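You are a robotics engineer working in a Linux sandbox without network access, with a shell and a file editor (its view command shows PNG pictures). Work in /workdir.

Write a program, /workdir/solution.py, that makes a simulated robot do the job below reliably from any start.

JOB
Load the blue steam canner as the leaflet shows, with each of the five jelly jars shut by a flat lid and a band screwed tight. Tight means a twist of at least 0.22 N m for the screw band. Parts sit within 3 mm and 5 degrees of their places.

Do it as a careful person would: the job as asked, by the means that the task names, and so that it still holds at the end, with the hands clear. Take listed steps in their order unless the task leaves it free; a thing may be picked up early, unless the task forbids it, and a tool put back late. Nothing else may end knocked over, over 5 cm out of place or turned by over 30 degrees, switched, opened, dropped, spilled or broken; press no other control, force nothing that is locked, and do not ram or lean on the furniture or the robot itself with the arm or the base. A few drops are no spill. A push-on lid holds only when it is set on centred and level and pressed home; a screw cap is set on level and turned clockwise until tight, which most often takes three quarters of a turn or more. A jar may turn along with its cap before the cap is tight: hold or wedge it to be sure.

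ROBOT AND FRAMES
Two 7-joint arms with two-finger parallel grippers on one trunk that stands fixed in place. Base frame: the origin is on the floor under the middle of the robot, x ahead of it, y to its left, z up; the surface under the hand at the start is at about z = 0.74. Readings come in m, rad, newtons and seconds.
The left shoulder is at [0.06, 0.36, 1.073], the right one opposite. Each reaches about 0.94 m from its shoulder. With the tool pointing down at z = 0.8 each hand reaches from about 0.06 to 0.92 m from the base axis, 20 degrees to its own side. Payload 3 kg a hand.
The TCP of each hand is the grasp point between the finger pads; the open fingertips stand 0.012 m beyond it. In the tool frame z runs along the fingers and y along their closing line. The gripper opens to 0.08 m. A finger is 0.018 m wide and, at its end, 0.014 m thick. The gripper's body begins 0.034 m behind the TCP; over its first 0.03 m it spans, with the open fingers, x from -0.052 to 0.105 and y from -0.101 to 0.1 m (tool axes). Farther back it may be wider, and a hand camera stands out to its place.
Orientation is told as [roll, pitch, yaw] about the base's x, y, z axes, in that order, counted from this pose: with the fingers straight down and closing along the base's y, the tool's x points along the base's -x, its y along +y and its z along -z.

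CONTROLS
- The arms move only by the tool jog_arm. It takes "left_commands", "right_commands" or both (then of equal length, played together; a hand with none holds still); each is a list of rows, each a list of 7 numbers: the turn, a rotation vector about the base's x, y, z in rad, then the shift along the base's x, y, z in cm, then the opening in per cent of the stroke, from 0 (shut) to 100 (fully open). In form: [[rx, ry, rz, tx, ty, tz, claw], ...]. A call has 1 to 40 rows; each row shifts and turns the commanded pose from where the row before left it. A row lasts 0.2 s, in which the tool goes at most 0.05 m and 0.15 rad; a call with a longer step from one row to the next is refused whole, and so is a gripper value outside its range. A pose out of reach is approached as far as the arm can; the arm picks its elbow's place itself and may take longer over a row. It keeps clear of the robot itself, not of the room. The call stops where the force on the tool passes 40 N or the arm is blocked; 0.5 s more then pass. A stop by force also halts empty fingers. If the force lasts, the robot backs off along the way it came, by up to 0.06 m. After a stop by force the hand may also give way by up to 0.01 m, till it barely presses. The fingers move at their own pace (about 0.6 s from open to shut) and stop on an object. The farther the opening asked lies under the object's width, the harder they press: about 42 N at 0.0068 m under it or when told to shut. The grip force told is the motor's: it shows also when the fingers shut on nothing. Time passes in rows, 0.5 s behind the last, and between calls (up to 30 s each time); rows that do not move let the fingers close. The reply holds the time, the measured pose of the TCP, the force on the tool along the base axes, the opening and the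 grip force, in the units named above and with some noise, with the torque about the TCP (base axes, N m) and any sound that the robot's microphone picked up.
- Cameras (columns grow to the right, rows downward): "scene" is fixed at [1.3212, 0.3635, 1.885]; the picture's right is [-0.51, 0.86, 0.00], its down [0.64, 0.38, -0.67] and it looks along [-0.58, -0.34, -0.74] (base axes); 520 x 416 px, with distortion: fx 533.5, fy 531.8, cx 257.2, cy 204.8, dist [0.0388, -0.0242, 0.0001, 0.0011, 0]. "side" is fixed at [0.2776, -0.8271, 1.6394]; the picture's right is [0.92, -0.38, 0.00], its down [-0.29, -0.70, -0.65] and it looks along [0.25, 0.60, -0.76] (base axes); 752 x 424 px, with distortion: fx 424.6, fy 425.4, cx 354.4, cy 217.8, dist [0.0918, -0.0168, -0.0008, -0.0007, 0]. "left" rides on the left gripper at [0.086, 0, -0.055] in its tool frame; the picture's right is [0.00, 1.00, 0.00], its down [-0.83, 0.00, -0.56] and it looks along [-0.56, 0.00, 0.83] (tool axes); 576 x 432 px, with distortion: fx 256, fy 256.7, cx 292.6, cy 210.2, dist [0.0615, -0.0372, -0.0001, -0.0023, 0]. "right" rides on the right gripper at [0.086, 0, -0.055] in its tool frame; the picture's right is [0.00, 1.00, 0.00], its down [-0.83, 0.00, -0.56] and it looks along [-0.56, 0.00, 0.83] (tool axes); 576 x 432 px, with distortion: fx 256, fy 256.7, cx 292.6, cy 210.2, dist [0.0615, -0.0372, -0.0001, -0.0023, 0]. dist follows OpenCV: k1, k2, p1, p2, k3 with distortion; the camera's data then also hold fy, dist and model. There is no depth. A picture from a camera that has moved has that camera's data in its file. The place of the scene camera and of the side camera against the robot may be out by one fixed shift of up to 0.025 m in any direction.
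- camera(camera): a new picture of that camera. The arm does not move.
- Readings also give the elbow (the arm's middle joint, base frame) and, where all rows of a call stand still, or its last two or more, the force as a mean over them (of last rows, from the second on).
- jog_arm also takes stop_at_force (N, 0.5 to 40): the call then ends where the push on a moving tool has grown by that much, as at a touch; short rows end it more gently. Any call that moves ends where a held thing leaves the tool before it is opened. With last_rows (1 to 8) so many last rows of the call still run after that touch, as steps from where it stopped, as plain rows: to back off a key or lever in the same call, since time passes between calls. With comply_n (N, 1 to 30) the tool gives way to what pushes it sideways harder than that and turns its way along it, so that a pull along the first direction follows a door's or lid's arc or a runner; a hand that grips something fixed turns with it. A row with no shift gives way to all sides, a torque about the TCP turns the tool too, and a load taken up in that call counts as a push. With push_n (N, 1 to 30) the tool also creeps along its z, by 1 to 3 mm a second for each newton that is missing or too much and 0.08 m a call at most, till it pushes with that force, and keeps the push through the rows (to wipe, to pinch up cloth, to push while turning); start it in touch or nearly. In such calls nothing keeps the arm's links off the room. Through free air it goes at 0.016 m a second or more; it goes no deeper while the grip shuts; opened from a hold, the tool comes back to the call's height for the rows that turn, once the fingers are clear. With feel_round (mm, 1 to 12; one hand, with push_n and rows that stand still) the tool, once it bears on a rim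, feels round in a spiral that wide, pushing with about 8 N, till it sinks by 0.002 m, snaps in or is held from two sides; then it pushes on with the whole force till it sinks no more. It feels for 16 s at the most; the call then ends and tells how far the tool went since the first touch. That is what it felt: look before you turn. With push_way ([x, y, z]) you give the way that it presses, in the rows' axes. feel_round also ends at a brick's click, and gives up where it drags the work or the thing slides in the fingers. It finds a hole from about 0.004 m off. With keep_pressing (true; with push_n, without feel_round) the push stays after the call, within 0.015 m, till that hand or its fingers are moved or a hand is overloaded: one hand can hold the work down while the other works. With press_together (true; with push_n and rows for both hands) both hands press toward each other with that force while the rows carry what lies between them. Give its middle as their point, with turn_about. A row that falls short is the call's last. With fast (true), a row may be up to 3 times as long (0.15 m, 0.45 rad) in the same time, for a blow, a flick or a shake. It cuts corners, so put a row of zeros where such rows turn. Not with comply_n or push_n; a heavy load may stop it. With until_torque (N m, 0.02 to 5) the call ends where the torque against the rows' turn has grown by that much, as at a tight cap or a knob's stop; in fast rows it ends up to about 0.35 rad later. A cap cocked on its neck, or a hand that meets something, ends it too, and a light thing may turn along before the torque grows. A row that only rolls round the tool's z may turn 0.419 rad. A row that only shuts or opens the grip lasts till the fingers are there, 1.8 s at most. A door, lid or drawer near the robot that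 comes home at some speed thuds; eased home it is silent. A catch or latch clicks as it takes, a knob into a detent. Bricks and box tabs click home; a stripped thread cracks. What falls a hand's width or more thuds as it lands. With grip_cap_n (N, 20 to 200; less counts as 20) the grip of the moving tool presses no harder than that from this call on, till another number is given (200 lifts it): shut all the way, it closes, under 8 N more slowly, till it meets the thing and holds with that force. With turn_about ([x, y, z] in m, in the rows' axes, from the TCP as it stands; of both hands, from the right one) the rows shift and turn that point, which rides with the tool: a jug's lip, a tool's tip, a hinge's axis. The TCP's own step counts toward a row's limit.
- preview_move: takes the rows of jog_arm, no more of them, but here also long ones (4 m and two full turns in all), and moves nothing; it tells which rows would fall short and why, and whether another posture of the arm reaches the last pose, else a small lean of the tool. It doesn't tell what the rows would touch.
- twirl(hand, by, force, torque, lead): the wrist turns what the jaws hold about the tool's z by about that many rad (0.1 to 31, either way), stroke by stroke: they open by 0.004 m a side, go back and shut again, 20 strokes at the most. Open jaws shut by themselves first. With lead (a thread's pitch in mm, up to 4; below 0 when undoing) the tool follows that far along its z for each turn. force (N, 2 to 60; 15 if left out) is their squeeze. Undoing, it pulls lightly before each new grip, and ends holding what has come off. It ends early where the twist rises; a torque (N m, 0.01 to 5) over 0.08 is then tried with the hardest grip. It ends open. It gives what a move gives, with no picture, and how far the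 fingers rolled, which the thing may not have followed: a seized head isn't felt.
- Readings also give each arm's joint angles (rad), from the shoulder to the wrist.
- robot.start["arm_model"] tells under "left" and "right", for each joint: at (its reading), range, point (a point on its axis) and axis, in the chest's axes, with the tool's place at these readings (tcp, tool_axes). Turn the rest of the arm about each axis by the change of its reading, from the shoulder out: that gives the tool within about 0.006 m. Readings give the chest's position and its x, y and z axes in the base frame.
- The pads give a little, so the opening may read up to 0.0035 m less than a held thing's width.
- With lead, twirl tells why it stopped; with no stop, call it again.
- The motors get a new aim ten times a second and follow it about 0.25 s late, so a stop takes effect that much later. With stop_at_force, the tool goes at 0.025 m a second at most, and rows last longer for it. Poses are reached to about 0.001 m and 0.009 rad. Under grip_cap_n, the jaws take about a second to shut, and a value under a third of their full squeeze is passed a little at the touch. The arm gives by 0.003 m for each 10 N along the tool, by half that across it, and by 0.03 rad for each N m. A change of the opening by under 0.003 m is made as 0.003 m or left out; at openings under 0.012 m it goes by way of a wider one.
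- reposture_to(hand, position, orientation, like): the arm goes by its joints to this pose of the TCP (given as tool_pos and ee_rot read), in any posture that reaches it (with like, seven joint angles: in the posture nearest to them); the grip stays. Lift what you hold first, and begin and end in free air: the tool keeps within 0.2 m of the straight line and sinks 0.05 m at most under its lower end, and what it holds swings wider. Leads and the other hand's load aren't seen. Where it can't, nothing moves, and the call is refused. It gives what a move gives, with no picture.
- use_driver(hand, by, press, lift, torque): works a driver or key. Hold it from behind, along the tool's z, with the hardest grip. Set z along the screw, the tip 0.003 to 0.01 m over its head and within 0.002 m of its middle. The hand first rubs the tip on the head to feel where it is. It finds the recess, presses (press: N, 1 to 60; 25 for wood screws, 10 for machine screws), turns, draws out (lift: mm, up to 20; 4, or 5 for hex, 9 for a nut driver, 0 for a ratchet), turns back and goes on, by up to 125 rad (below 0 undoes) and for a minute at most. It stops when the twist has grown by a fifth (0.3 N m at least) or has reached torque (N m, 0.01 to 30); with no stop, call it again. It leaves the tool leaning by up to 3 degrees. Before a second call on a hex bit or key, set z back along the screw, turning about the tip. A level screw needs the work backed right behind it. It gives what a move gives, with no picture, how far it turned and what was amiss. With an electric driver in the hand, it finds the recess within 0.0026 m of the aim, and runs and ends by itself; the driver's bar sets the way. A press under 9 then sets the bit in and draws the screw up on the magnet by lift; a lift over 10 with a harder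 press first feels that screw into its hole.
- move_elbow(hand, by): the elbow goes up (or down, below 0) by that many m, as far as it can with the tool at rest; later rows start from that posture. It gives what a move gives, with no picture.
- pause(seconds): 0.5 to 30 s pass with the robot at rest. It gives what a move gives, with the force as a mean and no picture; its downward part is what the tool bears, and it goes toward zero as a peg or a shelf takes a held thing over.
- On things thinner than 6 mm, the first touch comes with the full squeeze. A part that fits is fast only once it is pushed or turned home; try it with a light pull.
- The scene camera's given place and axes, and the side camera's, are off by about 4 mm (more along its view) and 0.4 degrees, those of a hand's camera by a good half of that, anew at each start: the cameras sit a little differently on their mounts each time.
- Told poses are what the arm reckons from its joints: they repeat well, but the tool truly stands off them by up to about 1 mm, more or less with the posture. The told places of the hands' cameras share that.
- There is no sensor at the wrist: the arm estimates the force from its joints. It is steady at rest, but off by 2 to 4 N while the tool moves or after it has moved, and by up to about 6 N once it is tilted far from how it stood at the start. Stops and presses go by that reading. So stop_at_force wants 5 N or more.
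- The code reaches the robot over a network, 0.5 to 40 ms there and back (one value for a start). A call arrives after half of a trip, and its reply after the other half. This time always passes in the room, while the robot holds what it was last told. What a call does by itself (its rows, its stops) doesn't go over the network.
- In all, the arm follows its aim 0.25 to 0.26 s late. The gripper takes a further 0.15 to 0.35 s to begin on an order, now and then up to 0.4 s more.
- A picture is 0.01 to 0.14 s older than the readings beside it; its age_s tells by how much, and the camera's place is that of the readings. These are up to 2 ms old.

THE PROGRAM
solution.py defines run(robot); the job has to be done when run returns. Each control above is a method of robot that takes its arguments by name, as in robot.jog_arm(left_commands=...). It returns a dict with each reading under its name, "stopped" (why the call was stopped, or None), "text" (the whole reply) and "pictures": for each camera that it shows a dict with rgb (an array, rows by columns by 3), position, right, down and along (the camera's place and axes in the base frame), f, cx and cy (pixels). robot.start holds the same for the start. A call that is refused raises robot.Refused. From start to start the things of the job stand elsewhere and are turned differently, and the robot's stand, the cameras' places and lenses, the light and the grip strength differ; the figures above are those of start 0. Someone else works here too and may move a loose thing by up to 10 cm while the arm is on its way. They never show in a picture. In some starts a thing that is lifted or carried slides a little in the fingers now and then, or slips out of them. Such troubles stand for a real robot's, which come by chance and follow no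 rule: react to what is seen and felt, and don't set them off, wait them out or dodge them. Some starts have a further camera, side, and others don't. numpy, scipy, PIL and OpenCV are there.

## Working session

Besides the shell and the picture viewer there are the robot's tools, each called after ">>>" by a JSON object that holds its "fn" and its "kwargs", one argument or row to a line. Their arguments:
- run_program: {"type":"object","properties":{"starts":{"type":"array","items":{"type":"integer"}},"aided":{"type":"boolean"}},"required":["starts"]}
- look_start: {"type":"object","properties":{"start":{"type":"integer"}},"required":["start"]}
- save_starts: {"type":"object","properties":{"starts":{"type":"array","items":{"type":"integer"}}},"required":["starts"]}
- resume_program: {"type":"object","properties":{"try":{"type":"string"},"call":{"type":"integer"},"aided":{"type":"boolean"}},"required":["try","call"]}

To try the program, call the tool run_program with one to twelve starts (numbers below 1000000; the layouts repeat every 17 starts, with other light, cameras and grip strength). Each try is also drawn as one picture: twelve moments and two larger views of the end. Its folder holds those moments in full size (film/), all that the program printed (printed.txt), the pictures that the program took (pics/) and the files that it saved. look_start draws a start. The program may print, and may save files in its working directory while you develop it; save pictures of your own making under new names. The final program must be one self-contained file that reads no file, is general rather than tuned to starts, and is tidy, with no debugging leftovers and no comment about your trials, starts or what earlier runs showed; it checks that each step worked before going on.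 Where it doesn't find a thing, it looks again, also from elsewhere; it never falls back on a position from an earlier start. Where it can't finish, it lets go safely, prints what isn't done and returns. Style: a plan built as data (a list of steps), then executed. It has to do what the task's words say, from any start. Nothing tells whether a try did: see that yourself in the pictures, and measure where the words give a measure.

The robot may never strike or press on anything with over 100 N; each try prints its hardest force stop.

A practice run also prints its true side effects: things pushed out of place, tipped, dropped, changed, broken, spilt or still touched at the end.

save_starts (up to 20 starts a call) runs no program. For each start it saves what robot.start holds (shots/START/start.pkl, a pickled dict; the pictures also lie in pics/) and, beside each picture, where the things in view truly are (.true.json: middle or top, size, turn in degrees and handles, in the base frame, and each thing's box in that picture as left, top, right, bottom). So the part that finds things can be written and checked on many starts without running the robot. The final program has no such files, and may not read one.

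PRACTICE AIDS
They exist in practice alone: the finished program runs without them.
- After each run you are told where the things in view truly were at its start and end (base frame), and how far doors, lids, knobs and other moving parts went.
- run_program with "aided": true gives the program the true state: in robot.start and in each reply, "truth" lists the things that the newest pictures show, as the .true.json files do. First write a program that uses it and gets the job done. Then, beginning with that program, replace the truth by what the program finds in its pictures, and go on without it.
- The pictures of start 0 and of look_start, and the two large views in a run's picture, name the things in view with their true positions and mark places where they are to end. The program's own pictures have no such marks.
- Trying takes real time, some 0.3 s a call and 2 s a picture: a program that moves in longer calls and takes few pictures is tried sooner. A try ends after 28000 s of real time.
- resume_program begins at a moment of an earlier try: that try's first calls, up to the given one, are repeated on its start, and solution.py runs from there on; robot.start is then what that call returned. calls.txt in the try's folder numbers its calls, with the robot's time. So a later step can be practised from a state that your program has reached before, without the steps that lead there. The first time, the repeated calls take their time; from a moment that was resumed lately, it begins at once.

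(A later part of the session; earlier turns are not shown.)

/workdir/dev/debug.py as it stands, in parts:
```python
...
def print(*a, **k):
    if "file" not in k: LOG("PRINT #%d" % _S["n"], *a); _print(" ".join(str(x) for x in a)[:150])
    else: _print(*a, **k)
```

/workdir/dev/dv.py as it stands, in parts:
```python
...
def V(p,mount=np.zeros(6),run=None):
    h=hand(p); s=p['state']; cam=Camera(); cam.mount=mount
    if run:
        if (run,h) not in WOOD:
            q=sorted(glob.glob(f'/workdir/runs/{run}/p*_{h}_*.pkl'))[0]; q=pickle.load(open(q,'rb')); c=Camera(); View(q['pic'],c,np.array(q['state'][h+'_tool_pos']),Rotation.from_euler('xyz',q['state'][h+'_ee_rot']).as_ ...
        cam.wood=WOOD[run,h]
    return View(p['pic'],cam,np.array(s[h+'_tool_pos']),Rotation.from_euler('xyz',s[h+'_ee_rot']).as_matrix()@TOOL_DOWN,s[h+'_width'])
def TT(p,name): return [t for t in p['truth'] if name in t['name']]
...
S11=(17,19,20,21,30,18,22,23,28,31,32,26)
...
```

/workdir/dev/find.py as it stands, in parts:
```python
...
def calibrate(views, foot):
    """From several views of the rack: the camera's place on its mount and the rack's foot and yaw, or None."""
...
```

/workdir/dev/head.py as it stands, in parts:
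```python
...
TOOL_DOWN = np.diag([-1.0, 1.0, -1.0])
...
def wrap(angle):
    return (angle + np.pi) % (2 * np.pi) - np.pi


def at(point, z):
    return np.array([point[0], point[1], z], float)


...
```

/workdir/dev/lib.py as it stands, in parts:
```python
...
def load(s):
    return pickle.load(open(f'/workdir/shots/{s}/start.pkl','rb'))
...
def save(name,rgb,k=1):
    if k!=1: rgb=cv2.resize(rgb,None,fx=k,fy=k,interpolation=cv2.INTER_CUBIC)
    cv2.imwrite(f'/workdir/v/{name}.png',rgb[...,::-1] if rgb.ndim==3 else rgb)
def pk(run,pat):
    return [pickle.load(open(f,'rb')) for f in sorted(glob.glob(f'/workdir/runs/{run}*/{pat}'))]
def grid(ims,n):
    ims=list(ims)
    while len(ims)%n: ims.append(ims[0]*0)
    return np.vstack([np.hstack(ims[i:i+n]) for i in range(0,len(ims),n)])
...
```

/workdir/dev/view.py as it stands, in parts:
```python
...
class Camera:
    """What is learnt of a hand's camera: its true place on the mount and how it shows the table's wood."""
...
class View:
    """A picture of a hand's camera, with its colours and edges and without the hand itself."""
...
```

```bash
cd /workdir/dev; cat > t14.py <<'E'
from dv import *
import time
for s in S11[:12:2]:
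    for h in ('right','left'):
        P=pk(f'011_start{s}',f'p*{h}_cal.pkl')
        if not P: continue
        t=TT(P[0],'rack')[0]; c=np.array(t['centre']); t0=time.time()
        r=calibrate([V(p) for p in P],at(c+[.003,-.003,0],.74 if h=='right' else .744))
        print(s,h,r and ((r[0][:3]*1e3).round(1),np.degrees(r[0][3:]).round(2),((r[1]-c)[:2]*1e3).round(1),round(np.degrees(wrap(r[2]-np.radians(t['yaw']-18))),1)),round(time.time()-t0,1))
E
OMP_NUM_THREADS=1 python3 t14.py
```

```text
17 right (array([ 1.6, -0.8, -2. ]), array([0.16, 0.01, 0.05]), array([0.6, 0.2]), np.float64(-0.0)) 0.8
17 left (array([-1.2, -0.6,  2.1]), array([ 0.09, -0.14, -0.06]), array([0.4, 0.6]), np.float64(-0.2)) 0.8
20 right (array([-1.1,  0.5,  4.4]), array([ 0.12, -0.12, -0.16]), array([ 0.3, -0.2]), np.float64(-0.1)) 0.8
20 left (array([ 0.5, -1.6, -2.9]), array([-0.24, -0.1 , -0.15]), array([ 0.6, -0.1]), np.float64(-0.4)) 0.7
30 right (array([ 0.4,  0.7, -1.5]), array([0.11, 0.13, 0.06]), array([0.2, 0.6]), np.float64(-0.3)) 0.9
30 left (array([ 2. ,  1.9, -2.4]), array([-0.05,  0.01,  0.02]), array([ 0.6, -0.2]), np.float64(-0.1)) 0.7
22 right (array([ 1.5,  0.7, -4. ]), array([ 0.04, -0.16, -0.09]), array([ 0.3, -0.2]), np.float64(0.1)) 0.8
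22 left (array([-1. ,  1. ,  1.4]), array([ 0.23, -0.08, -0.04]), array([-0.1,  0.2]), np.float64(-0.1)) 0.7
28 right (array([ 1.7, -0.6,  1.3]), array([ 0.16, -0.11, -0.04]), array([ 0.3, -0.8]), np.float64(-0.3)) 0.8
28 left (array([ 1.3, -1.9,  0.7]), array([-0.11, -0.13, -0.07]), array([ 0.3, -0.1]), np.float64(-0.4)) 0.8
32 right (array([ 2.6, -0.2,  2.6]), array([0.04, 0.08, 0.09]), array([-0.5,  0. ]), np.float64(-0.3)) 0.8
32 left (array([ 0.6, -1. , -2.8]), array([-0.09, -0.04, -0.04]), array([-1.1,  0.1]), np.float64(-0.3)) 0.8
```

>>> {"fn": "run_program", "kwargs": {
  "starts": [0,6,9],
  "aided": true
}}

```text
start 0: the program ran to its end; ended at 819 s after 434 calls; force stops 0; side effects: none; picture: runs/012_start0/film.png
truly, at the start (base frame, m): canner pan middle [0.609, -0.138, 0.759], turned -89.0 degrees; jar rack middle [0.646, -0.52, 0.771], turned -168.0 degrees; small jelly jar middle [0.412, 0.363, 0.769], turned -88.0 degrees; flat sealing lid middle [0.407, -0.259, 0.76], turned -92.0 degrees; small jelly jar middle [0.399, 0.278, 0.769], turned -5.0 degrees; flat sealing lid middle [0.404, -0.322, 0.76], turned -92.0 degrees; small jelly jar middle [0.462, 0.051, 0.769], turned -67.0 degrees; flat sealing lid middle [0.401, -0.385, 0.76], turned -92.0 degrees; small jelly jar middle [0.422, -0.073, 0.769], turned -3.0 degrees; flat sealing lid middle [0.399, -0.448, 0.76], turned -92.0 degrees; small jelly jar middle [0.538, 0.025, 0.769], turned -93.0 degrees; flat sealing lid middle [0.396, -0.511, 0.76], turned -92.0 degrees; glass canner dome middle [0.65, 0.179, 0.787], turned 5.0 degrees; dial thermometer middle [0.662, -0.328, 0.763], turned 0.0 degrees; screw band middle [0.496, -0.287, 0.746], turned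 -86.0 degrees; screw band middle [0.502, -0.366, 0.746], turned -88.0 degrees
truly, at the end (base frame, m): canner pan middle [0.609, -0.138, 0.759], turned -89.0 degrees; jar rack middle [0.609, -0.138, 0.775], turned -126.0 degrees; small jelly jar middle [0.669, -0.138, 0.784], turned 140.0 degrees; flat sealing lid middle [0.407, -0.259, 0.76], turned -92.0 degrees; small jelly jar middle [0.628, -0.194, 0.784], turned -43.0 degrees; flat sealing lid middle [0.627, -0.08, 0.813], turned -99.0 degrees; small jelly jar middle [0.559, -0.172, 0.784], turned -151.0 degrees; flat sealing lid middle [0.67, -0.138, 0.813], turned -166.0 degrees; small jelly jar middle [0.627, -0.081, 0.784], turned -2.0 degrees; flat sealing lid middle [0.453, -0.391, 0.744], turned -88.0 degrees; small jelly jar middle [0.561, -0.103, 0.784], turned -51.0 degrees; flat sealing lid middle [0.396, -0.511, 0.76], turned -92.0 degrees; glass canner dome middle [0.65, 0.179, 0.787], turned 5.0 degrees; dial thermometer middle [0.662, -0.328, 0.763], turned 0.0 degrees; screw band middle [0.496, -0.287, 0.746], turned -86.0 degrees; screw band middle [0.502, -0.366, 0.746], turned -88.0 degrees
rack into the pan: the pan isn't where it was
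rack into the pan: the pan isn't where it was
jar 1 into the rack: the jar slipped out
lid 3 on its jar: the lid doesn't go into its place
lid 3 on its jar: the lid doesn't go into its place
lid 3 on its jar: the lid doesn't go into its place
lid 3 on its jar: the right arm was stopped in row 8 (right hand): the held thing left the tool; the commanded pose is now the measured one
Not done: lid 3 on its jar, lid 4 on its jar, lid 5 on its jar, band 1 on its jar, band 1 tight, band 2 on its jar, band 2 tight, band 3 on its jar, b

start 6: the program ran to its end; ended at 145 s after 71 calls; force stops 0; side effects: none; picture: runs/012_start6/film.png
truly, at the start (base frame, m): canner pan middle [0.81, -0.09, 0.759], turned -90.0 degrees; jar rack middle [0.86, -0.406, 0.771], turned -90.0 degrees; small jelly jar middle [0.656, 0.282, 0.769], turned 86.0 degrees; flat sealing lid middle [0.609, -0.244, 0.76], turned -89.0 degrees; small jelly jar middle [0.561, 0.099, 0.769], turned -2.0 degrees; flat sealing lid middle [0.61, -0.307, 0.76], turned -89.0 degrees; small jelly jar middle [0.655, 0.118, 0.769], turned 115.0 degrees; flat sealing lid middle [0.611, -0.37, 0.76], turned -89.0 degrees; small jelly jar middle [0.617, -0.043, 0.769], turned -10.0 degrees; flat sealing lid middle [0.611, -0.433, 0.76], turned -89.0 degrees; small jelly jar middle [0.843, 0.101, 0.769], turned 150.0 degrees; flat sealing lid middle [0.612, -0.496, 0.76], turned -89.0 degrees; glass canner dome middle [0.876, 0.301, 0.787], turned 23.0 degrees; dial thermometer middle [0.92, -0.306, 0.768], turned 61.0 degrees; screw band middle [0.636, -0.139, 0.746], turned -109.0 degrees; screw band middle [0.701, -0.281, 0.746], turned -110.0 degrees
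truly, at the end (base frame, m): canner pan middle [0.81, -0.09, 0.759], turned -90.0 degrees; jar rack middle [0.86, -0.406, 0.771], turned -90.0 degrees; small jelly jar middle [0.656, 0.282, 0.769], turned 86.0 degrees; flat sealing lid middle [0.609, -0.244, 0.76], turned -89.0 degrees; small jelly jar middle [0.561, 0.099, 0.769], turned -2.0 degrees; flat sealing lid middle [0.61, -0.307, 0.76], turned -89.0 degrees; small jelly jar middle [0.655, 0.118, 0.769], turned 115.0 degrees; flat sealing lid middle [0.611, -0.37, 0.76], turned -89.0 degrees; small jelly jar middle [0.617, -0.043, 0.769], turned -10.0 degrees; flat sealing lid middle [0.611, -0.433, 0.76], turned -89.0 degrees; small jelly jar middle [0.843, 0.101, 0.769], turned 150.0 degrees; flat sealing lid middle [0.612, -0.496, 0.76], turned -89.0 degrees; glass canner dome middle [0.876, 0.301, 0.787], turned 23.0 degrees; dial thermometer middle [0.915, -0.307, 0.763], turned 48.0 degrees; screw band middle [0.636, -0.139, 0.746], turned -109.0 degrees; screw band middle [0.701, -0.281, 0.746], turned -110.0 degrees
rack into the pan: the pan isn't where it was
rack into the pan: the pan isn't in view
rack into the pan: the pan isn't in view
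rack into the pan: the pan isn't in view
Not done: rack into the pan, check the left camera, jar 1 into the rack, jar 2 into the rack, jar 3 into the rack, jar 4 into the rack, jar 5 into the

start 9: the program ran to its end; ended at 351 s after 155 calls; force stops 0; side effects: none; picture: runs/012_start9/film.png
truly, at the start (base frame, m): canner pan middle [0.748, 0.064, 0.759], turned -93.0 degrees; jar rack middle [0.753, -0.354, 0.771], turned -173.0 degrees; small jelly jar middle [0.653, 0.488, 0.769], turned -62.0 degrees; flat sealing lid middle [0.504, -0.055, 0.76], turned -87.0 degrees; small jelly jar middle [0.669, 0.378, 0.769], turned -86.0 degrees; flat sealing lid middle [0.506, -0.118, 0.76], turned -87.0 degrees; small jelly jar middle [0.536, 0.387, 0.769], turned 24.0 degrees; flat sealing lid middle [0.509, -0.181, 0.76], turned -87.0 degrees; small jelly jar middle [0.511, 0.194, 0.769], turned -52.0 degrees; flat sealing lid middle [0.512, -0.244, 0.76], turned -87.0 degrees; small jelly jar middle [0.615, 0.238, 0.769], turned -88.0 degrees; flat sealing lid middle [0.515, -0.307, 0.76], turned -87.0 degrees; glass canner dome middle [0.852, 0.404, 0.787], turned 19.0 degrees; dial thermometer middle [0.793, -0.218, 0.763], turned 178.0 degrees; screw band middle [0.588, -0.058, 0.746], turned -89.0 degrees; screw band middle [0.594, -0.166, 0.746], turned -107.0 degrees
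truly, at the end (base frame, m): canner pan middle [0.748, 0.064, 0.759], turned -93.0 degrees; jar rack middle [0.756, -0.356, 0.771], turned -172.0 degrees; small jelly jar middle [0.653, 0.488, 0.769], turned -62.0 degrees; flat sealing lid middle [0.504, -0.055, 0.76], turned -87.0 degrees; small jelly jar middle [0.669, 0.378, 0.769], turned -86.0 degrees; flat sealing lid middle [0.506, -0.118, 0.76], turned -87.0 degrees; small jelly jar middle [0.536, 0.387, 0.769], turned 24.0 degrees; flat sealing lid middle [0.509, -0.181, 0.76], turned -87.0 degrees; small jelly jar middle [0.511, 0.194, 0.769], turned -52.0 degrees; flat sealing lid middle [0.512, -0.244, 0.76], turned -87.0 degrees; small jelly jar middle [0.615, 0.238, 0.769], turned -88.0 degrees; flat sealing lid middle [0.515, -0.307, 0.76], turned -87.0 degrees; glass canner dome middle [0.852, 0.404, 0.787], turned 19.0 degrees; dial thermometer middle [0.793, -0.218, 0.763], turned 178.0 degrees; screw band middle [0.588, -0.058, 0.746], turned -89.0 degrees; screw band middle [0.594, -0.166, 0.746], turned -107.0 degrees
rack into the pan: the pan isn't where it was
rack into the pan: the pan isn't where it was
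rack into the pan: the pan isn't where it was
rack into the pan: the pan isn't where it was
Not done: rack into the pan, check the left camera, jar 1 into the rack, jar 2 into the rack, jar 3 into the rack, jar 4 into the rack, jar 5 into the
```

```bash
cd /workdir/runs; cut -c1-210 012_start0/log.txt | sed -n 9,125p
```

```text
  26.2    cpu 17.1
  26.2 STEP #15 check the right camera
  59.0   #22 calibrate_camera [right] ->  [2.5 0.  2. ] [ 0.24 -0.    0.01] yaw 174.5 true [0.646, -0.52] z0.740 yaw -168 tilt 0
  59.0    cpu 0.8
  59.0 STEP #22 rack into the pan
  63.4    #24 locate pan  [ 0.6082 -0.1386  0.74  ] moved [2.2 1.4 0. ] fit 0.44 err [-0.8 -0.6  0. ] tilt 0
  67.7    #26 locate pan  [ 0.6087 -0.1387  0.74  ] moved [2.7 1.3 0. ] fit 0.47 err [-0.3 -0.7  0. ] tilt 0
  67.7   #26 sight_pan [right] -> [ 0.6084 -0.1387  0.74  ] 
  67.7   #26 choose [right [[ 0.646  -0.5209  0.796 ] [ 0.6084 -0.1387  0.8   ]] 0.0400 0.5500] -> [A(0.52,-0.00) A(1.15,-0.00)] 
  71.9    #28 locate rack  [ 0.646  -0.5209  0.74  ] moved [-0.1  0.1  0. ] fit 0.52 err [-0.  -0.9  0. ] tilt 0
  73.4    #30 locate rack  [ 0.646  -0.5212  0.74  ] moved [ 0.1 -0.3  0. ] fit 0.41 err [ 0.  -1.2  0. ] tilt 0
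  78.7   #34 grasp [right rack [ 0.646  -0.5212  0.796 ] 0.0215] ->  at [ 0.6457 -0.5211  0.7961] w 0.0215 true [0.646, -0.521] z0.740 yaw -168 tilt 0
  83.8    #37 locate rack held [ 0.6105 -0.134   0.794 ] moved [2.3 4.9 0.6] fit 0.29 err [2.5 4.  1. ] tilt 0
  83.8    #37 locate pan  NONE near [ 0.6084 -0.1387  0.74  ] true [0.609, -0.138] z0.740 yaw -89 tilt 0
  83.8 PRINT #37 rack into the pan: the pan isn't where it was
 124.7   #58 find_loose [rack 1] -> [[ 0.6464 -0.5207  0.74  ]] 
 124.7   #58 find_loose [jar 5] -> [[0.4604 0.0513 0.74  ] [0.3984 0.2793 0.74  ] [ 0.4204 -0.0747  0.74  ] [0.4104 0.3633 0.74  ] [0.5384 0.0253 0.74  ]] 
 124.7   #58 find_loose [lid 5] -> [[ 0.3944 -0.5107  0.758 ] [ 0.4064 -0.2587  0.758 ] [ 0.4044 -0.3227  0.758 ] [ 0.3984 -0.4467  0.758 ] [ 0.4004 -0.3847  0.758 ]] 
 124.7   #58 find_loose [band 5] -> [[ 0.5764 -0.3587  0.74  ] [ 0.4924 -0.4407  0.74  ] [ 0.4864 -0.5647  0.74  ] [ 0.5024 -0.3667  0.74  ] [ 0.4964 -0.2867  0.74  ]] 
 124.7   #58 find_loose [dome 1] -> [[0.6504 0.1793 0.74  ]] 
 124.7   #58 find_loose [tight band 0] -> [] 
 124.7   #58 find_loose [block 1] -> [[ 0.6964 -0.3427  0.74  ]] 
 146.7    #61 locate pan  [ 0.6077 -0.1385  0.74  ] moved [-0.8  0.2  0. ] fit 0.44 err [-1.3 -0.5  0. ] tilt 0
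 151.0    #63 locate pan  [ 0.6085 -0.139   0.74  ] moved [ 0.1 -0.4  0. ] fit 0.46 err [-0.5 -1.   0. ] tilt 0
 151.0   #63 sight_pan [right] -> [ 0.6081 -0.1387  0.74  ] 
 151.0   #63 choose [right [[ 0.6464 -0.5207  0.796 ] [ 0.6081 -0.1387  0.8   ]] 0.0400 0.5500] -> [A(0.52,-0.00) A(1.15,-0.00)] 
 155.2    #65 locate rack  [ 0.6464 -0.5215  0.74  ] moved [-0.1 -0.9  0. ] fit 0.52 err [-0.6 -0.5  0. ] tilt 0
 156.7    #67 locate rack  [ 0.6463 -0.5219  0.74  ] moved [-0.1 -0.4  0. ] fit 0.51 err [-0.7 -0.9  0. ] tilt 0
 162.0   #71 grasp [right rack [ 0.6463 -0.5219  0.796 ] 0.0215] ->  at [ 0.6467 -0.5221  0.7958] w 0.0215 true [0.647, -0.522] z0.740 yaw -163 tilt 0
 167.3    #74 locate rack held [ 0.608  -0.1384  0.7951] moved [0.4 1.1 0.6] fit 0.28 err [0.  0.6 1.1] tilt 0
 167.3    #74 locate pan  NONE near [ 0.6081 -0.1387  0.74  ] true [0.609, -0.138] z0.740 yaw -89 tilt 0
 167.3 PRINT #74 rack into the pan: the pan isn't where it was
 208.1   #95 find_loose [rack 1] -> [[ 0.6461 -0.5207  0.74  ]] 
 208.1   #95 find_loose [jar 5] -> [[0.3981 0.2793 0.74  ] [ 0.4221 -0.0747  0.74  ] [0.4621 0.0513 0.74  ] [0.4121 0.3633 0.74  ] [0.5381 0.0253 0.74  ]] 
 208.1   #95 find_loose [lid 5] -> [[ 0.3961 -0.5107  0.758 ] [ 0.4061 -0.2587  0.758 ] [ 0.4041 -0.3227  0.758 ] [ 0.4001 -0.4467  0.758 ] [ 0.4021 -0.3847  0.758 ]] 
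 208.1   #95 find_loose [band 5] -> [[ 0.5761 -0.3587  0.74  ] [ 0.4921 -0.4407  0.74  ] [ 0.4961 -0.2867  0.74  ] [ 0.5021 -0.3667  0.74  ] [ 0.4861 -0.5647  0.74  ]] 
 208.1   #95 find_loose [dome 1] -> [[0.6501 0.1793 0.74  ]] 
 208.1   #95 find_loose [tight band 0] -> [] 
 208.1   #95 find_loose [block 1] -> [[ 0.6961 -0.3427  0.74  ]] 
 231.0    #98 locate pan  [ 0.608  -0.1382  0.74  ] moved [-0.1  0.6  0. ] fit 0.43 err [-1.  -0.2  0. ] tilt 0
 235.3    #100 locate pan  [ 0.6087 -0.1385  0.74  ] moved [0.6 0.3 0. ] fit 0.45 err [-0.3 -0.5  0. ] tilt 0
 235.3   #100 sight_pan [right] -> [ 0.6083 -0.1383  0.74  ] 
 235.3   #100 choose [right [[ 0.6461 -0.5207  0.796 ] [ 0.6083 -0.1383  0.8   ]] 0.0400 0.5500] -> [A(0.52,-0.00) A(1.15,-0.00)] 
 239.6    #102 locate rack  [ 0.6466 -0.5224  0.74  ] moved [ 0.5 -1.6  0. ] fit 0.54 err [-0.4 -0.4  0. ] tilt 0
 241.1    #104 locate rack  [ 0.6467 -0.5229  0.74  ] moved [ 0.1 -0.6  0. ] fit 0.50 err [-0.3 -0.9  0. ] tilt 0
 246.4   #108 grasp [right rack [ 0.6467 -0.5229  0.796 ] 0.0215] ->  at [ 0.6476 -0.5228  0.7956] w 0.0215 true [0.647, -0.523] z0.740 yaw -162 tilt 0
 251.7    #111 locate rack held [ 0.6081 -0.1385  0.7945] moved [ 0.2 -0.3  0.6] fit 0.28 err [ 0.1 -0.5  0.5] tilt 0
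 251.7    #111 locate pan  [ 0.6072 -0.1411  0.74  ] moved [-1.1 -2.8  0. ] fit 0.13 err [-1.8 -3.1  0. ] tilt 0
 258.9    #114 right jog_arm {'stop_at_force': 6} [ 0.6088 -0.1365  0.7994] yaw 1.15 F [ 1.2 -0.8 -2.4] T [-0.04  0.26  0.09] w 0.0215 stopped in row 20 (right hand): the force on the tool changed by as much as
 258.9   #114 lower [right [ 0.6083 -0.1383  0.744 ] A(1.15,-0.00) 0.0500 0.0300 _] -> [ 0.6083 -0.1383  0.744 ] at [ 0.6088 -0.1365  0.7994] left 0.4 F [ 1.2 -0.8 -2.4] true [0.609, -0.137] z0.744 yaw -126 til
 262.8    #118 locate rack  [ 0.6085 -0.1375  0.744 ] moved [0.2 0.9 0. ] fit 0.53 err [-0.5 -0.5  0. ] tilt 0
 262.8    cpu 33.5
 262.8 STEP #118 check the left camera
 281.3   #125 calibrate_camera [left] ->  [ 0.8 -1.5  2.5] [-0.03 -0.03  0.03] yaw 216.0 true [0.609, -0.137] z0.744 yaw -126 tilt 0
 281.3    cpu 0.9
 281.3 STEP #125 jar 1 into the rack
 281.3   #125 serve [left empty 0.8350] -> 1 
 281.3   #125 choose [left [[0.3981 0.2793 0.785 ] [ 0.6268 -0.1937  0.8   ]] 0.0640 0.4500] -> [A(-0.84,0.15) A(-1.36,0.15)] 
 287.9    #127 locate jar  [0.3983 0.2784 0.74  ] moved [ 0.2 -0.8  0. ] fit 0.42 err [-0.7  0.4  0. ] tilt 0
 290.1    #129 locate jar  [0.3982 0.2787 0.74  ] moved [-0.1  0.2  0. ] fit 0.49 err [-0.8  0.7  0. ] tilt 0
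 296.5   #133 grasp [left jar [0.3982 0.2787 0.785 ] 0.0510] ->  at [0.3983 0.2789 0.7843] w 0.0512 true [0.399, 0.279] z0.740 yaw -5 tilt 0
 298.5 PRINT #134 jar 1 into the rack: the jar slipped out
 307.6    #138 left jog_arm {'stop_at_force': 7} [0.3979 0.2788 0.7995] yaw -0.84 F [1.  1.2 2.8] T [-0.16  0.21 -0.03] w 0.0439 stopped in row 5 (left hand): the force on the tool changed by as much as was ask
 339.4   #155 find_loose [rack 0] -> [] 
 339.4   #155 find_loose [jar 5] -> [[0.4603 0.0517 0.74  ] [0.4103 0.3637 0.74  ] [0.3983 0.2797 0.74  ] [ 0.4203 -0.0743  0.74  ] [0.5363 0.0257 0.74  ]] 
 339.4   #155 find_loose [lid 5] -> [[ 0.3963 -0.5103  0.758 ] [ 0.4043 -0.3203  0.758 ] [ 0.3983 -0.4463  0.758 ] [ 0.4063 -0.2583  0.758 ] [ 0.4003 -0.3823  0.758 ]] 
 339.4   #155 find_loose [band 5] -> [[ 0.5763 -0.3583  0.74  ] [ 0.4923 -0.4383  0.74  ] [ 0.5003 -0.3643  0.74  ] [ 0.4943 -0.2863  0.74  ] [ 0.4863 -0.5663  0.74  ]] 
 339.4   #155 find_loose [dome 1] -> [[0.6503 0.1797 0.74  ]] 
 339.4   #155 find_loose [tight band 0] -> [] 
 339.4   #155 find_loose [block 1] -> [[ 0.6963 -0.3423  0.74  ]] 
 339.4   #155 serve [left empty 0.8350] -> 1 
 339.4   #155 choose [left [[0.3983 0.2797 0.785 ] [ 0.6268 -0.1937  0.8   ]] 0.0640 0.4500] -> [A(-0.73,0.15) A(-1.36,0.15)] 
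 355.8    #157 locate jar  [0.3979 0.2782 0.74  ] moved [-0.4 -1.4  0. ] fit 0.45 err [-1.1  0.2  0. ] tilt 0
 358.0    #159 locate jar  [0.3978 0.2784 0.74  ] moved [-0.1  0.2  0. ] fit 0.54 err [-1.2  0.4  0. ] tilt 0
 364.0   #163 grasp [left jar [0.3978 0.2784 0.785 ] 0.0510] ->  at [0.3979 0.2781 0.784 ] w 0.0505 true [0.398, 0.278] z0.740 yaw -6 tilt 0
 371.2    #166 locate jar held NONE near [ 0.6261 -0.1936  0.8545] true [0.626, -0.194] z0.855 yaw -43 tilt 0
 371.2   #166 sight_pocket [_ 1] -> [ 0.6268 -0.1941  0.755 ] 
 377.0    #169 left jog_arm {'stop_at_force': 6} [ 0.6269 -0.1949  0.7988] yaw -1.36 F [0.7 1.1 0.5] T [-0.23  0.09 -0.13] w 0.0505 stopped in row 11 (left hand): the force on the tool changed by as much as was
 377.0   #169 lower [left [ 0.6268 -0.1937  0.755 ] A(-1.36,0.15) 0.1000 0.0120 _] -> [ 0.6268 -0.1941  0.755 ] at [ 0.6269 -0.1949  0.7988] left -0.2 F [0.7 1.1 0.5] true [0.627, -0.195] z0.755 yaw -43 tilt 0
 380.8    #173 locate jar  [ 0.626  -0.1941  0.755 ] moved [-0.8 -0.1  0. ] fit 0.35 err [-1.  -0.1  0. ] tilt 0
 380.8    cpu 14.9
 380.8 STEP #173 jar 2 into the rack
 380.8   #173 serve [left empty 0.8350] -> 2 
 380.8   #173 choose [left [[0.4103 0.3637 0.785 ] [ 0.6682 -0.1367  0.8   ]] 0.0640 0.4500] -> [A(-0.73,-0.08) A(-3.04,-0.07)] 
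 385.8    #175 locate jar  [0.4113 0.363  0.74  ] moved [ 1.  -0.6  0. ] fit 0.45 err [-0.7  0.   0. ] tilt 0
 387.5    #177 locate jar  [0.4117 0.3625 0.74  ] moved [ 0.4 -0.6  0. ] fit 0.51 err [-0.3 -0.5  0. ] tilt 0
 393.3   #181 grasp [left jar [0.4117 0.3625 0.785 ] 0.0510] ->  at [0.4114 0.3632 0.7851] w 0.0512 true [0.412, 0.363] z0.740 yaw -88 tilt 0
 400.7    #184 locate jar held [ 0.6684 -0.1368  0.8549] moved [ 0.3 -0.4  0.3] fit 0.37 err [-0.6  0.2  0.9] tilt 0
 400.7   #184 sight_pocket [_ 2] -> [ 0.6678 -0.1374  0.755 ] 
 405.3    #186 left jog_arm {'stop_at_force': 6} [ 0.6692 -0.138   0.8001] yaw -3.04 F [-0.2  1.4  2.4] T [-0.13 -0.16 -0.15] w 0.0512 stopped in row 11 (left hand): the force on the tool changed by as much as 
 405.3   #186 lower [left [ 0.6682 -0.1367  0.755 ] A(-3.04,-0.07) 0.1000 0.0120 _] -> [ 0.6678 -0.1374  0.755 ] at [ 0.6692 -0.138   0.8001] left 0.3 F [-0.2  1.4  2.4] true [0.669, -0.138] z0.755 yaw 140 tilt
 409.1    #190 locate jar  [ 0.6685 -0.1378  0.755 ] moved [ 0.8 -0.4  0. ] fit 0.34 err [-0.5  0.2  0. ] tilt 0
 409.1    cpu 0.7
 409.1 STEP #190 jar 3 into the rack
 409.1   #190 serve [left empty 0.8350] -> 0 
 409.1   #190 choose [left [[0.4603 0.0517 0.785 ] [ 0.5597 -0.172   0.8   ]] 0.0640 0.4500] -> [A(-1.26,-0.00) A(-2.72,-0.00)] 
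 414.0    #192 locate jar  [0.4608 0.0512 0.74  ] moved [ 0.5 -0.5  0. ] fit 0.46 err [-1.2  0.2  0. ] tilt 0
 415.5    #194 locate jar  [0.4609 0.051  0.74  ] moved [ 0.1 -0.1  0. ] fit 0.49 err [-1.1  0.   0. ] tilt 0
 421.6   #198 grasp [left jar [0.4609 0.051  0.785 ] 0.0510] ->  at [0.461  0.0509 0.7852] w 0.0508 true [0.461, 0.051] z0.740 yaw -67 tilt 0
 427.3    #201 locate jar held [ 0.5599 -0.172   0.8551] moved [0.8 0.3 0.2] fit 0.30 err [-0.1 -0.   1.1] tilt 1
 427.3   #201 sight_pocket [_ 0] -> [ 0.5593 -0.172   0.755 ] 
 432.8    #204 left jog_arm {'stop_at_force': 6} [ 0.5588 -0.173   0.8001] yaw -2.73 F [ 1.2 -1.5  2.1] T [ 0.12  0.   -0.09] w 0.0508 stopped in row 11 (left hand): the force on the tool changed by as much as 
 432.8   #204 lower [left [ 0.5597 -0.172   0.755 ] A(-2.72,-0.00) 0.1000 0.0120 _] -> [ 0.5593 -0.172   0.755 ] at [ 0.5588 -0.173   0.8001] left 0.2 F [ 1.2 -1.5  2.1] true [0.559, -0.173] z0.755 yaw -151 til
 436.6    #208 locate jar  [ 0.5582 -0.1722  0.755 ] moved [-1.1 -0.1  0. ] fit 0.31 err [-0.8 -0.2  0. ] tilt 0
 436.6    cpu 0.8
 436.6 STEP #208 jar 4 into the rack
 436.6   #208 serve [left empty 0.8350] -> 3 
 436.6   #208 choose [left [[ 0.4203 -0.0743  0.785 ] [ 0.6267 -0.0796  0.8   ]] 0.0640 0.4500] -> [A(-1.68,-0.08) A(-1.78,-0.08)] 
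 440.3    #210 locate jar  [ 0.4213 -0.0724  0.74  ] moved [1.  1.9 0. ] fit 0.52 err [-0.7  0.6  0. ] tilt 0
 441.8    #212 locate jar  [ 0.4213 -0.0723  0.74  ] moved [-0.1  0.1  0. ] fit 0.44 err [-0.7  0.7  0. ] tilt 0
 447.6   #216 grasp [left jar [ 0.4213 -0.0723  0.785 ] 0.0510] ->  at [ 0.4214 -0.0719  0.7845] w 0.0512 true [0.422, -0.073] z0.740 yaw -3 tilt 0
 452.1    #219 locate jar held [ 0.6266 -0.0804  0.8548] moved [-0.6 -0.3 -0.3] fit 0.35 err [-0.4 -0.4 -0.2] tilt 0
 452.1   #219 sight_pocket [_ 3] -> [ 0.6264 -0.0802  0.755 ] 
 457.6    #222 left jog_arm {'stop_at_force': 6} [ 0.6269 -0.0803  0.8002] yaw -1.78 F [ 0.2 -1.7  3. ] T [ 0.1  -0.12  0.  ] w 0.0505 stopped in row 11 (left hand): the force on the tool changed by as much as 
 457.6   #222 lower [left [ 0.6267 -0.0796  0.755 ] A(-1.78,-0.08) 0.1000 0.0120 _] -> [ 0.6264 -0.0802  0.755 ] at [ 0.6269 -0.0803  0.8002] left 0.4 F [ 0.2 -1.7  3. ] true [0.627, -0.081] z0.755 yaw -3 tilt 
 461.2    #226 locate jar  [ 0.6256 -0.0804  0.755 ] moved [-0.7 -0.2  0. ] fit 0.36 err [-0.4 -0.4  0. ] tilt 0
 461.2    cpu 0.8
```

```bash
cd /workdir/runs; cut -c1-200 012_start6/log.txt | sed -n 9,30p;  grep -v find_loose 012_start9/log.txt | cut -c1-200 | sed -n 3,40p
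```

```text
  26.7    cpu 9.8
  26.7 STEP #15 check the right camera
  54.1   #22 calibrate_camera [right] ->  [-0.5 -0.1  1.4] [ 0.2  -0.02 -0.03] yaw 251.5 true [0.86, -0.406] z0.740 yaw -90 tilt 0
  54.1    cpu 0.8
  54.1 STEP #22 rack into the pan
  58.5    #24 locate pan  [ 0.8098 -0.0899  0.74  ] moved [1.8 0.1 0. ] fit 0.44 err [-0.2  0.1  0. ] tilt 0
  63.3    #26 locate pan  [ 0.8103 -0.0897  0.74  ] moved [2.3 0.3 0. ] fit 0.49 err [0.3 0.3 0. ] tilt 0
  63.3   #26 sight_pan [right] -> [ 0.8101 -0.0898  0.74  ] 
  63.3   #26 choose [right [[ 0.8595 -0.4062  0.796 ] [ 0.8101 -0.0898  0.8   ]] 0.0400 0.5500] -> [A(0.00,0.14) A(0.84,0.14)] 
  68.0    #28 locate rack  [ 0.8596 -0.4059  0.74  ] moved [0.2 0.2 0. ] fit 0.48 err [-0.4  0.1  0. ] tilt 0
  69.5    #30 locate rack  [ 0.8596 -0.4061  0.74  ] moved [-0.1 -0.1  0. ] fit 0.43 err [-0.4 -0.1  0. ] tilt 0
  74.6   #34 grasp [right rack [ 0.8596 -0.4061  0.796 ] 0.0215] ->  at [ 0.8602 -0.4055  0.7955] w 0.0218 true [0.86, -0.405] z0.740 yaw -90 tilt 0
  80.2    #37 locate rack held [ 0.8119 -0.0863  0.7941] moved [1.8 2.6 0.2] fit 0.22 err [1.9 1.7 1.1] tilt 0
  80.2    #37 locate pan  NONE near [ 0.8101 -0.0898  0.74  ] true [0.81, -0.09] z0.740 yaw -90 tilt 0
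  80.2 PRINT #37 rack into the pan: the pan isn't where it was
 105.4 PRINT #49 rack into the pan: the pan isn't in view
 121.1 PRINT #58 rack into the pan: the pan isn't in view
 136.7 PRINT #67 rack into the pan: the pan isn't in view
 136.7    cpu 1.8
 144.7 PRINT #71 Not done: rack into the pan, check the left camera, jar 1 into the rack, jar 2 into the rack, jar 3 into the rack, jar 4 into the rack, jar 5 into the rack, lid 1 on its jar, lid 2 on
  27.2 STEP #15 check the right camera
  56.4   #22 calibrate_camera [right] ->  [ 1.3 -2.9 -3.9] [0.06 0.03 0.03] yaw 168.8 true [0.753, -0.354] z0.740 yaw -173 tilt 0
  56.4    cpu 0.9
  56.4 STEP #22 rack into the pan
  61.0    #24 locate pan  [0.749 0.064 0.74 ] moved [1. 0. 0.] fit 0.44 err [1. 0. 0.] tilt 0
  65.8    #26 locate pan  [0.7496 0.0638 0.74  ] moved [ 1.6 -0.2  0. ] fit 0.48 err [ 1.6 -0.2  0. ] tilt 0
  65.8   #26 sight_pan [right] -> [0.7493 0.0639 0.74  ] 
  65.8   #26 choose [right [[ 0.7541 -0.355   0.796 ] [0.7493 0.0639 0.8   ]] 0.0400 0.5500] -> [A(0.84,0.21) A(0.94,0.21)] 
  70.7    #28 locate rack  [ 0.7537 -0.3552  0.74  ] moved [-0.4 -0.3  0. ] fit 0.52 err [ 0.7 -1.2  0. ] tilt 0
  72.1    #30 locate rack  [ 0.7541 -0.3549  0.74  ] moved [0.4 0.3 0. ] fit 0.39 err [ 1.1 -0.9  0. ] tilt 0
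  77.3   #34 grasp [right rack [ 0.7541 -0.3549  0.796 ] 0.0215] ->  at [ 0.7547 -0.355   0.7957] w 0.0218 true [0.754, -0.355] z0.740 yaw -173 tilt 0
  82.9    #37 locate rack held [0.7548 0.067  0.7937] moved [5.7 2.9 0. ] fit 0.21 err [5.8 3.  0.7] tilt 0
  82.9    #37 locate pan  NONE near [0.7493 0.0639 0.74  ] true [0.748, 0.064] z0.740 yaw -93 tilt 0
  82.9 PRINT #37 rack into the pan: the pan isn't where it was
 144.9    #61 locate pan  [0.7493 0.0641 0.74  ] moved [-0.1  0.2  0. ] fit 0.44 err [1.3 0.1 0. ] tilt 0
 149.7    #63 locate pan  [0.7497 0.0639 0.74  ] moved [0.4 0.  0. ] fit 0.49 err [ 1.7 -0.1  0. ] tilt 0
 149.7   #63 sight_pan [right] -> [0.7495 0.064  0.74  ] 
 149.7   #63 choose [right [[ 0.7533 -0.3541  0.796 ] [0.7495 0.064  0.8   ]] 0.0400 0.5500] -> [A(0.84,0.21) A(0.94,0.21)] 
 154.0    #65 locate rack  [ 0.7551 -0.3556  0.74  ] moved [ 1.8 -1.5  0. ] fit 0.57 err [ 1.1 -0.6  0. ] tilt 0
 155.4    #67 locate rack  [ 0.7554 -0.3554  0.74  ] moved [0.3 0.2 0. ] fit 0.38 err [ 1.4 -0.4  0. ] tilt 0
 160.6   #71 grasp [right rack [ 0.7554 -0.3554  0.796 ] 0.0215] ->  at [ 0.7555 -0.3554  0.7961] w 0.0218 true [0.755, -0.355] z0.740 yaw -173 tilt 0
 166.0    #74 locate rack held [0.754  0.0672 0.7942] moved [5.5 2.9 0.1] fit 0.21 err [6.  3.2 0.2] tilt 0
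 166.0    #74 locate pan  NONE near [0.7495 0.064  0.74  ] true [0.748, 0.064] z0.740 yaw -93 tilt 0
 166.0 PRINT #74 rack into the pan: the pan isn't where it was
 228.4    #98 locate pan  [0.7489 0.0639 0.74  ] moved [-0.6 -0.1  0. ] fit 0.43 err [ 0.9 -0.1  0. ] tilt 0
 233.2    #100 locate pan  [0.7497 0.0638 0.74  ] moved [ 0.2 -0.2  0. ] fit 0.47 err [ 1.7 -0.2  0. ] tilt 0
 233.2   #100 sight_pan [right] -> [0.7493 0.0638 0.74  ] 
 233.2   #100 choose [right [[ 0.7535 -0.354   0.796 ] [0.7493 0.0638 0.8   ]] 0.0400 0.5500] -> [A(0.84,0.21) A(0.94,0.21)] 
 237.5    #102 locate rack  [ 0.7554 -0.3561  0.74  ] moved [ 1.9 -2.1  0. ] fit 0.56 err [ 0.4 -1.1  0. ] tilt 0
 238.9    #104 locate rack  [ 0.7558 -0.3557  0.74  ] moved [0.4 0.4 0. ] fit 0.41 err [ 0.8 -0.7  0. ] tilt 0
 244.1   #108 grasp [right rack [ 0.7558 -0.3557  0.796 ] 0.0215] ->  at [ 0.755  -0.356   0.7954] w 0.0218 true [0.755, -0.355] z0.740 yaw -173 tilt 0
 249.7    #111 locate rack held [0.7497 0.0636 0.7942] moved [-0.1  0.   0. ] fit 0.23 err [0.7 0.6 1.2] tilt 0
 249.7    #111 locate pan  NONE near [0.7493 0.0638 0.74  ] true [0.748, 0.064] z0.740 yaw -93 tilt 0
 249.7 PRINT #111 rack into the pan: the pan isn't where it was
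 312.5    #135 locate pan  [0.7489 0.0638 0.74  ] moved [-0.4  0.   0. ] fit 0.43 err [ 0.9 -0.2  0. ] tilt 0
 317.3    #137 locate pan  [0.7497 0.0638 0.74  ] moved [0.4 0.  0. ] fit 0.47 err [ 1.7 -0.2  0. ] tilt 0
 317.3   #137 sight_pan [right] -> [0.7493 0.0638 0.74  ] 
 317.3   #137 choose [right [[ 0.7553 -0.3562  0.796 ] [0.7493 0.0638 0.8   ]] 0.0400 0.5500] -> [A(0.84,0.21) A(0.94,0.21)] 
```

```bash
cd /workdir/dev; cat >> dv.py <<'E'
def C(f):
    p=pickle.load(open(f,'rb')); p['pic']['rgb']=cv2.imdecode(p['pic']['rgb'],1); p['name']=f.split('runs/')[1][:-4].replace('start','')
    h=p['hand']; s=p['state']; cam=Camera(); cam.mount=p['mount']; cam.wood=p['wood']
    return p,View(p['pic'],cam,np.array(s[h+'_tool_pos']),Rotation.from_euler('xyz',s[h+'_ee_rot']).as_matrix()@TOOL_DOWN,s[h+'_width'])
def CS(pat): return (C(f) for f in sorted(glob.glob('/workdir/runs/'+pat+'.pkl')))
def show(pats,n=3,name='a',k=1):
    ims=[]
    for pat in pats:
        for p,v in CS(pat):
            im=p['pic']['rgb'].copy(); cv2.putText(im,p['name'],(5,20),0,.55,(255,255,0),2); ims.append(im)
    save(name,grid(ims,n),k)
E
cat > lg <<'E'
#!/bin/bash
# lg run from_call to_call
awk -v a=$2 -v b=$3 '{ if (match($0,/#[0-9]+/)) n=substr($0,RSTART+1,RLENGTH-1)+0; if (n>=a && n<=b) print }' /workdir/runs/$1/log.txt | grep -v -e find_loose -e ' cpu ' | sed -e 's/stopped in row \([0-9]*\) ([a-z]* hand): the force on the tool chang.*/touch\1/' -e 's/  */ /g' -e 's/jog_arm //' -e "s/'stop_at_force': /f/" | cut -c1-${4:-190}
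E
chmod +x lg; ./lg 012_start0 244 335; python3 - <<'E'
import sys; sys.path.insert(0,'/workdir/dev')
from dv import *
show(['012_start0/c0037*','012_start9/c0037*','012_start6/c004[5-9]*','012_start0/c0166*','012_start0/c03[0-1]*lower*'])
E
```

```text
 490.4 #244 choose [right [[ 0.4003 -0.3823 0.7685] [ 0.6685 -0.1378 0.822 ]] 0.0580 0.0000] -> [A(1.26,-0.00) A(0.00,-0.00)] 
 494.5 #246 locate lid [ 0.4011 -0.3854 0.758 ] moved [ 0.8 -3.1 0. ] fit 0.56 err [ 0.1 -0.4 0. ] tilt 0
 496.3 #248 locate lid [ 0.4014 -0.3848 0.758 ] moved [0.3 0.6 0. ] fit 0.57 err [0.4 0.2 0. ] tilt 0
 501.5 #252 grasp [right lid [ 0.4014 -0.3848 0.7685] 0.0440] -> at [ 0.4018 -0.3843 0.7687] w 0.0439 true [0.402, -0.385] z0.758 yaw -93 tilt 0
 506.8 #255 locate lid held [ 0.6693 -0.1393 0.8563] moved [ 0.8 -1.1 0. ] fit 0.59 err [ 1.3 -1.3 -0.7] tilt 0
 506.8 #255 locate jar [ 0.6684 -0.1393 0.755 ] moved [-0.1 -1.4 0. ] fit 0.58 err [-0.6 -1.3 0. ] tilt 0
 510.9 #258 right {f6} [ 0.6687 -0.1382 0.8249] yaw -0.00 F [0.2 0.1 1.7] T [ 0.03 0.23 -0.06] w 0.0439 touch6
 510.9 #258 lower [right [ 0.6685 -0.1378 0.8115] A(0.00,-0.00) 0.0450 0.0020 _] -> [ 0.6684 -0.1393 0.8115] at [ 0.6687 -0.1382 0.8249] left 2.7 F [0.2 0.1 1.7] true [0.667, -0.138] z0.814 
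 514.7 #262 locate lid [ 0.67 -0.1386 0.8115] moved [1.6 0.7 0. ] fit 0.70 err [ 0. -0.6 0.5] tilt 0
 514.7 STEP #262 lid 2 on its jar
 514.7 #262 serve [right jar 0.7850] -> 3 
 514.7 #262 choose [right [[ 0.4043 -0.3203 0.7685] [ 0.6256 -0.0804 0.822 ]] 0.0580 0.0000] -> [A(1.36,-0.00) A(1.26,-0.00)] 
 518.6 #264 locate lid [ 0.4038 -0.3223 0.758 ] moved [-0.6 -2. 0. ] fit 0.55 err [-0.2 -0.3 0. ] tilt 0
 520.3 #266 locate lid [ 0.4041 -0.3218 0.758 ] moved [0.3 0.5 0. ] fit 0.59 err [0.1 0.2 0. ] tilt 0
 525.6 #270 grasp [right lid [ 0.4041 -0.3218 0.7685] 0.0440] -> at [ 0.4044 -0.3221 0.7687] w 0.0439 true [0.405, -0.322] z0.758 yaw -92 tilt 0
 530.7 #273 locate lid held [ 0.6264 -0.0801 0.8571] moved [ 0.5 0.2 -0.1] fit 0.54 err [0.4 0.9 0.1] tilt 1
 530.7 #273 locate jar [ 0.6259 -0.0813 0.755 ] moved [ 0.2 -0.9 0. ] fit 0.39 err [-0.1 -0.3 0. ] tilt 0
 534.7 #276 right {f6} [ 0.6259 -0.0818 0.8249] yaw 1.26 F [ 2.2 -1.2 2.1] T [0.23 0.47 0.06] w 0.0439 touch5
 534.7 #276 lower [right [ 0.6256 -0.0804 0.8115] A(1.26,-0.00) 0.0450 0.0020 _] -> [ 0.6259 -0.0813 0.8115] at [ 0.6259 -0.0818 0.8249] left 2.6 F [ 2.2 -1.2 2.1] true [0.626, -0.082] z0.81
 538.5 #280 locate lid [ 0.6272 -0.0812 0.8115] moved [1.3 0.1 0. ] fit 0.63 err [ 0.2 -1.2 0.5] tilt 0
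 538.5 STEP #280 lid 3 on its jar
 538.5 #280 serve [right jar 0.7850] -> 1 
 538.5 #280 choose [right [[ 0.3983 -0.4463 0.7685] [ 0.626 -0.1941 0.822 ]] 0.0580 0.0000] -> [A(1.36,-0.00) A(1.88,-0.00)] 
 542.4 #282 locate lid [ 0.3984 -0.4478 0.758 ] moved [ 0.1 -1.5 0. ] fit 0.54 err [-0.6 0.2 0. ] tilt 0
 544.1 #284 locate lid [ 0.3984 -0.4477 0.758 ] moved [0. 0.2 0. ] fit 0.52 err [-0.6 0.3 0. ] tilt 0
 549.4 #288 grasp [right lid [ 0.3984 -0.4477 0.7685] 0.0440] -> at [ 0.3992 -0.4478 0.7685] w 0.0439 true [0.399, -0.448] z0.758 yaw -93 tilt 0
 554.5 #291 locate lid held [ 0.6269 -0.1946 0.8568] moved [0.3 0.3 0. ] fit 0.47 err [-1.1 0.4 -0.2] tilt 1
 554.5 #291 locate jar [ 0.6265 -0.1953 0.755 ] moved [ 0.5 -1.1 0. ] fit 0.31 err [-0.5 -1.3 0. ] tilt 0
 558.5 #294 right {f6} [ 0.6277 -0.1949 0.8253] yaw 1.89 F [ 0.7 -1.2 0.6] T [0.05 0.18 0.05] w 0.0439 touch5
 559.6 #296 locate lid held [ 0.6266 -0.196 0.857 ] moved [ 0.2 -0.5 0.3] fit 0.47 err [-0.4 0. 0. ] tilt 0
 559.6 #296 locate jar [ 0.6273 -0.195 0.755 ] moved [0.9 0.3 0. ] fit 0.30 err [-0.7 -1. 0. ] tilt 0
 563.7 #299 right {f6} [ 0.6285 -0.1948 0.8251] yaw 1.88 F [ 1.3 -0.4 -0.7] T [-0.01 0.31 0. ] w 0.0439 touch6
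 564.9 #301 locate lid held [ 0.6274 -0.1956 0.8577] moved [0.2 0.1 0.3] fit 0.47 err [-0.6 -0.6 0.7] tilt 0
 564.9 #301 locate jar [ 0.6276 -0.1949 0.755 ] moved [0.3 0.1 0. ] fit 0.31 err [-0.4 -0.9 0. ] tilt 0
 568.8 #304 right {f6} [ 0.6282 -0.1941 0.825 ] yaw 1.88 F [ 1.3 -1. 1. ] T [0.12 0.26 0.1 ] w 0.0439 touch5
 570.0 PRINT #305 lid 3 on its jar: the lid doesn't go into its place
 579.8 #309 right {f7} [ 0.3989 -0.4477 0.7686] yaw 1.37 F [ 1.2 -0.6 0.7] T [ 0.03 0.28 -0.01] w 0.0439 touch9
 611.2 #326 serve [right jar 0.7850] -> 1 
 624.9 #327 choose [right [[ 0.3983 -0.4483 0.7685] [ 0.6276 -0.1949 0.822 ]] 0.0580 0.0000] -> [A(1.36,-0.00) A(1.78,-0.00)] 
 628.7 #329 locate lid [ 0.3986 -0.4481 0.758 ] moved [0.3 0.3 0. ] fit 0.55 err [-0.4 -0.1 0. ] tilt 0
 630.4 #331 locate lid [ 0.3988 -0.448 0.758 ] moved [0.1 0.1 0. ] fit 0.57 err [-0.2 0. 0. ] tilt 0
 635.8 #335 grasp [right lid [ 0.3988 -0.448 0.7685] 0.0440] -> at [ 0.3986 -0.4478 0.768 ] w 0.0439 true [0.399, -0.448] z0.758 yaw -92 tilt 0
```

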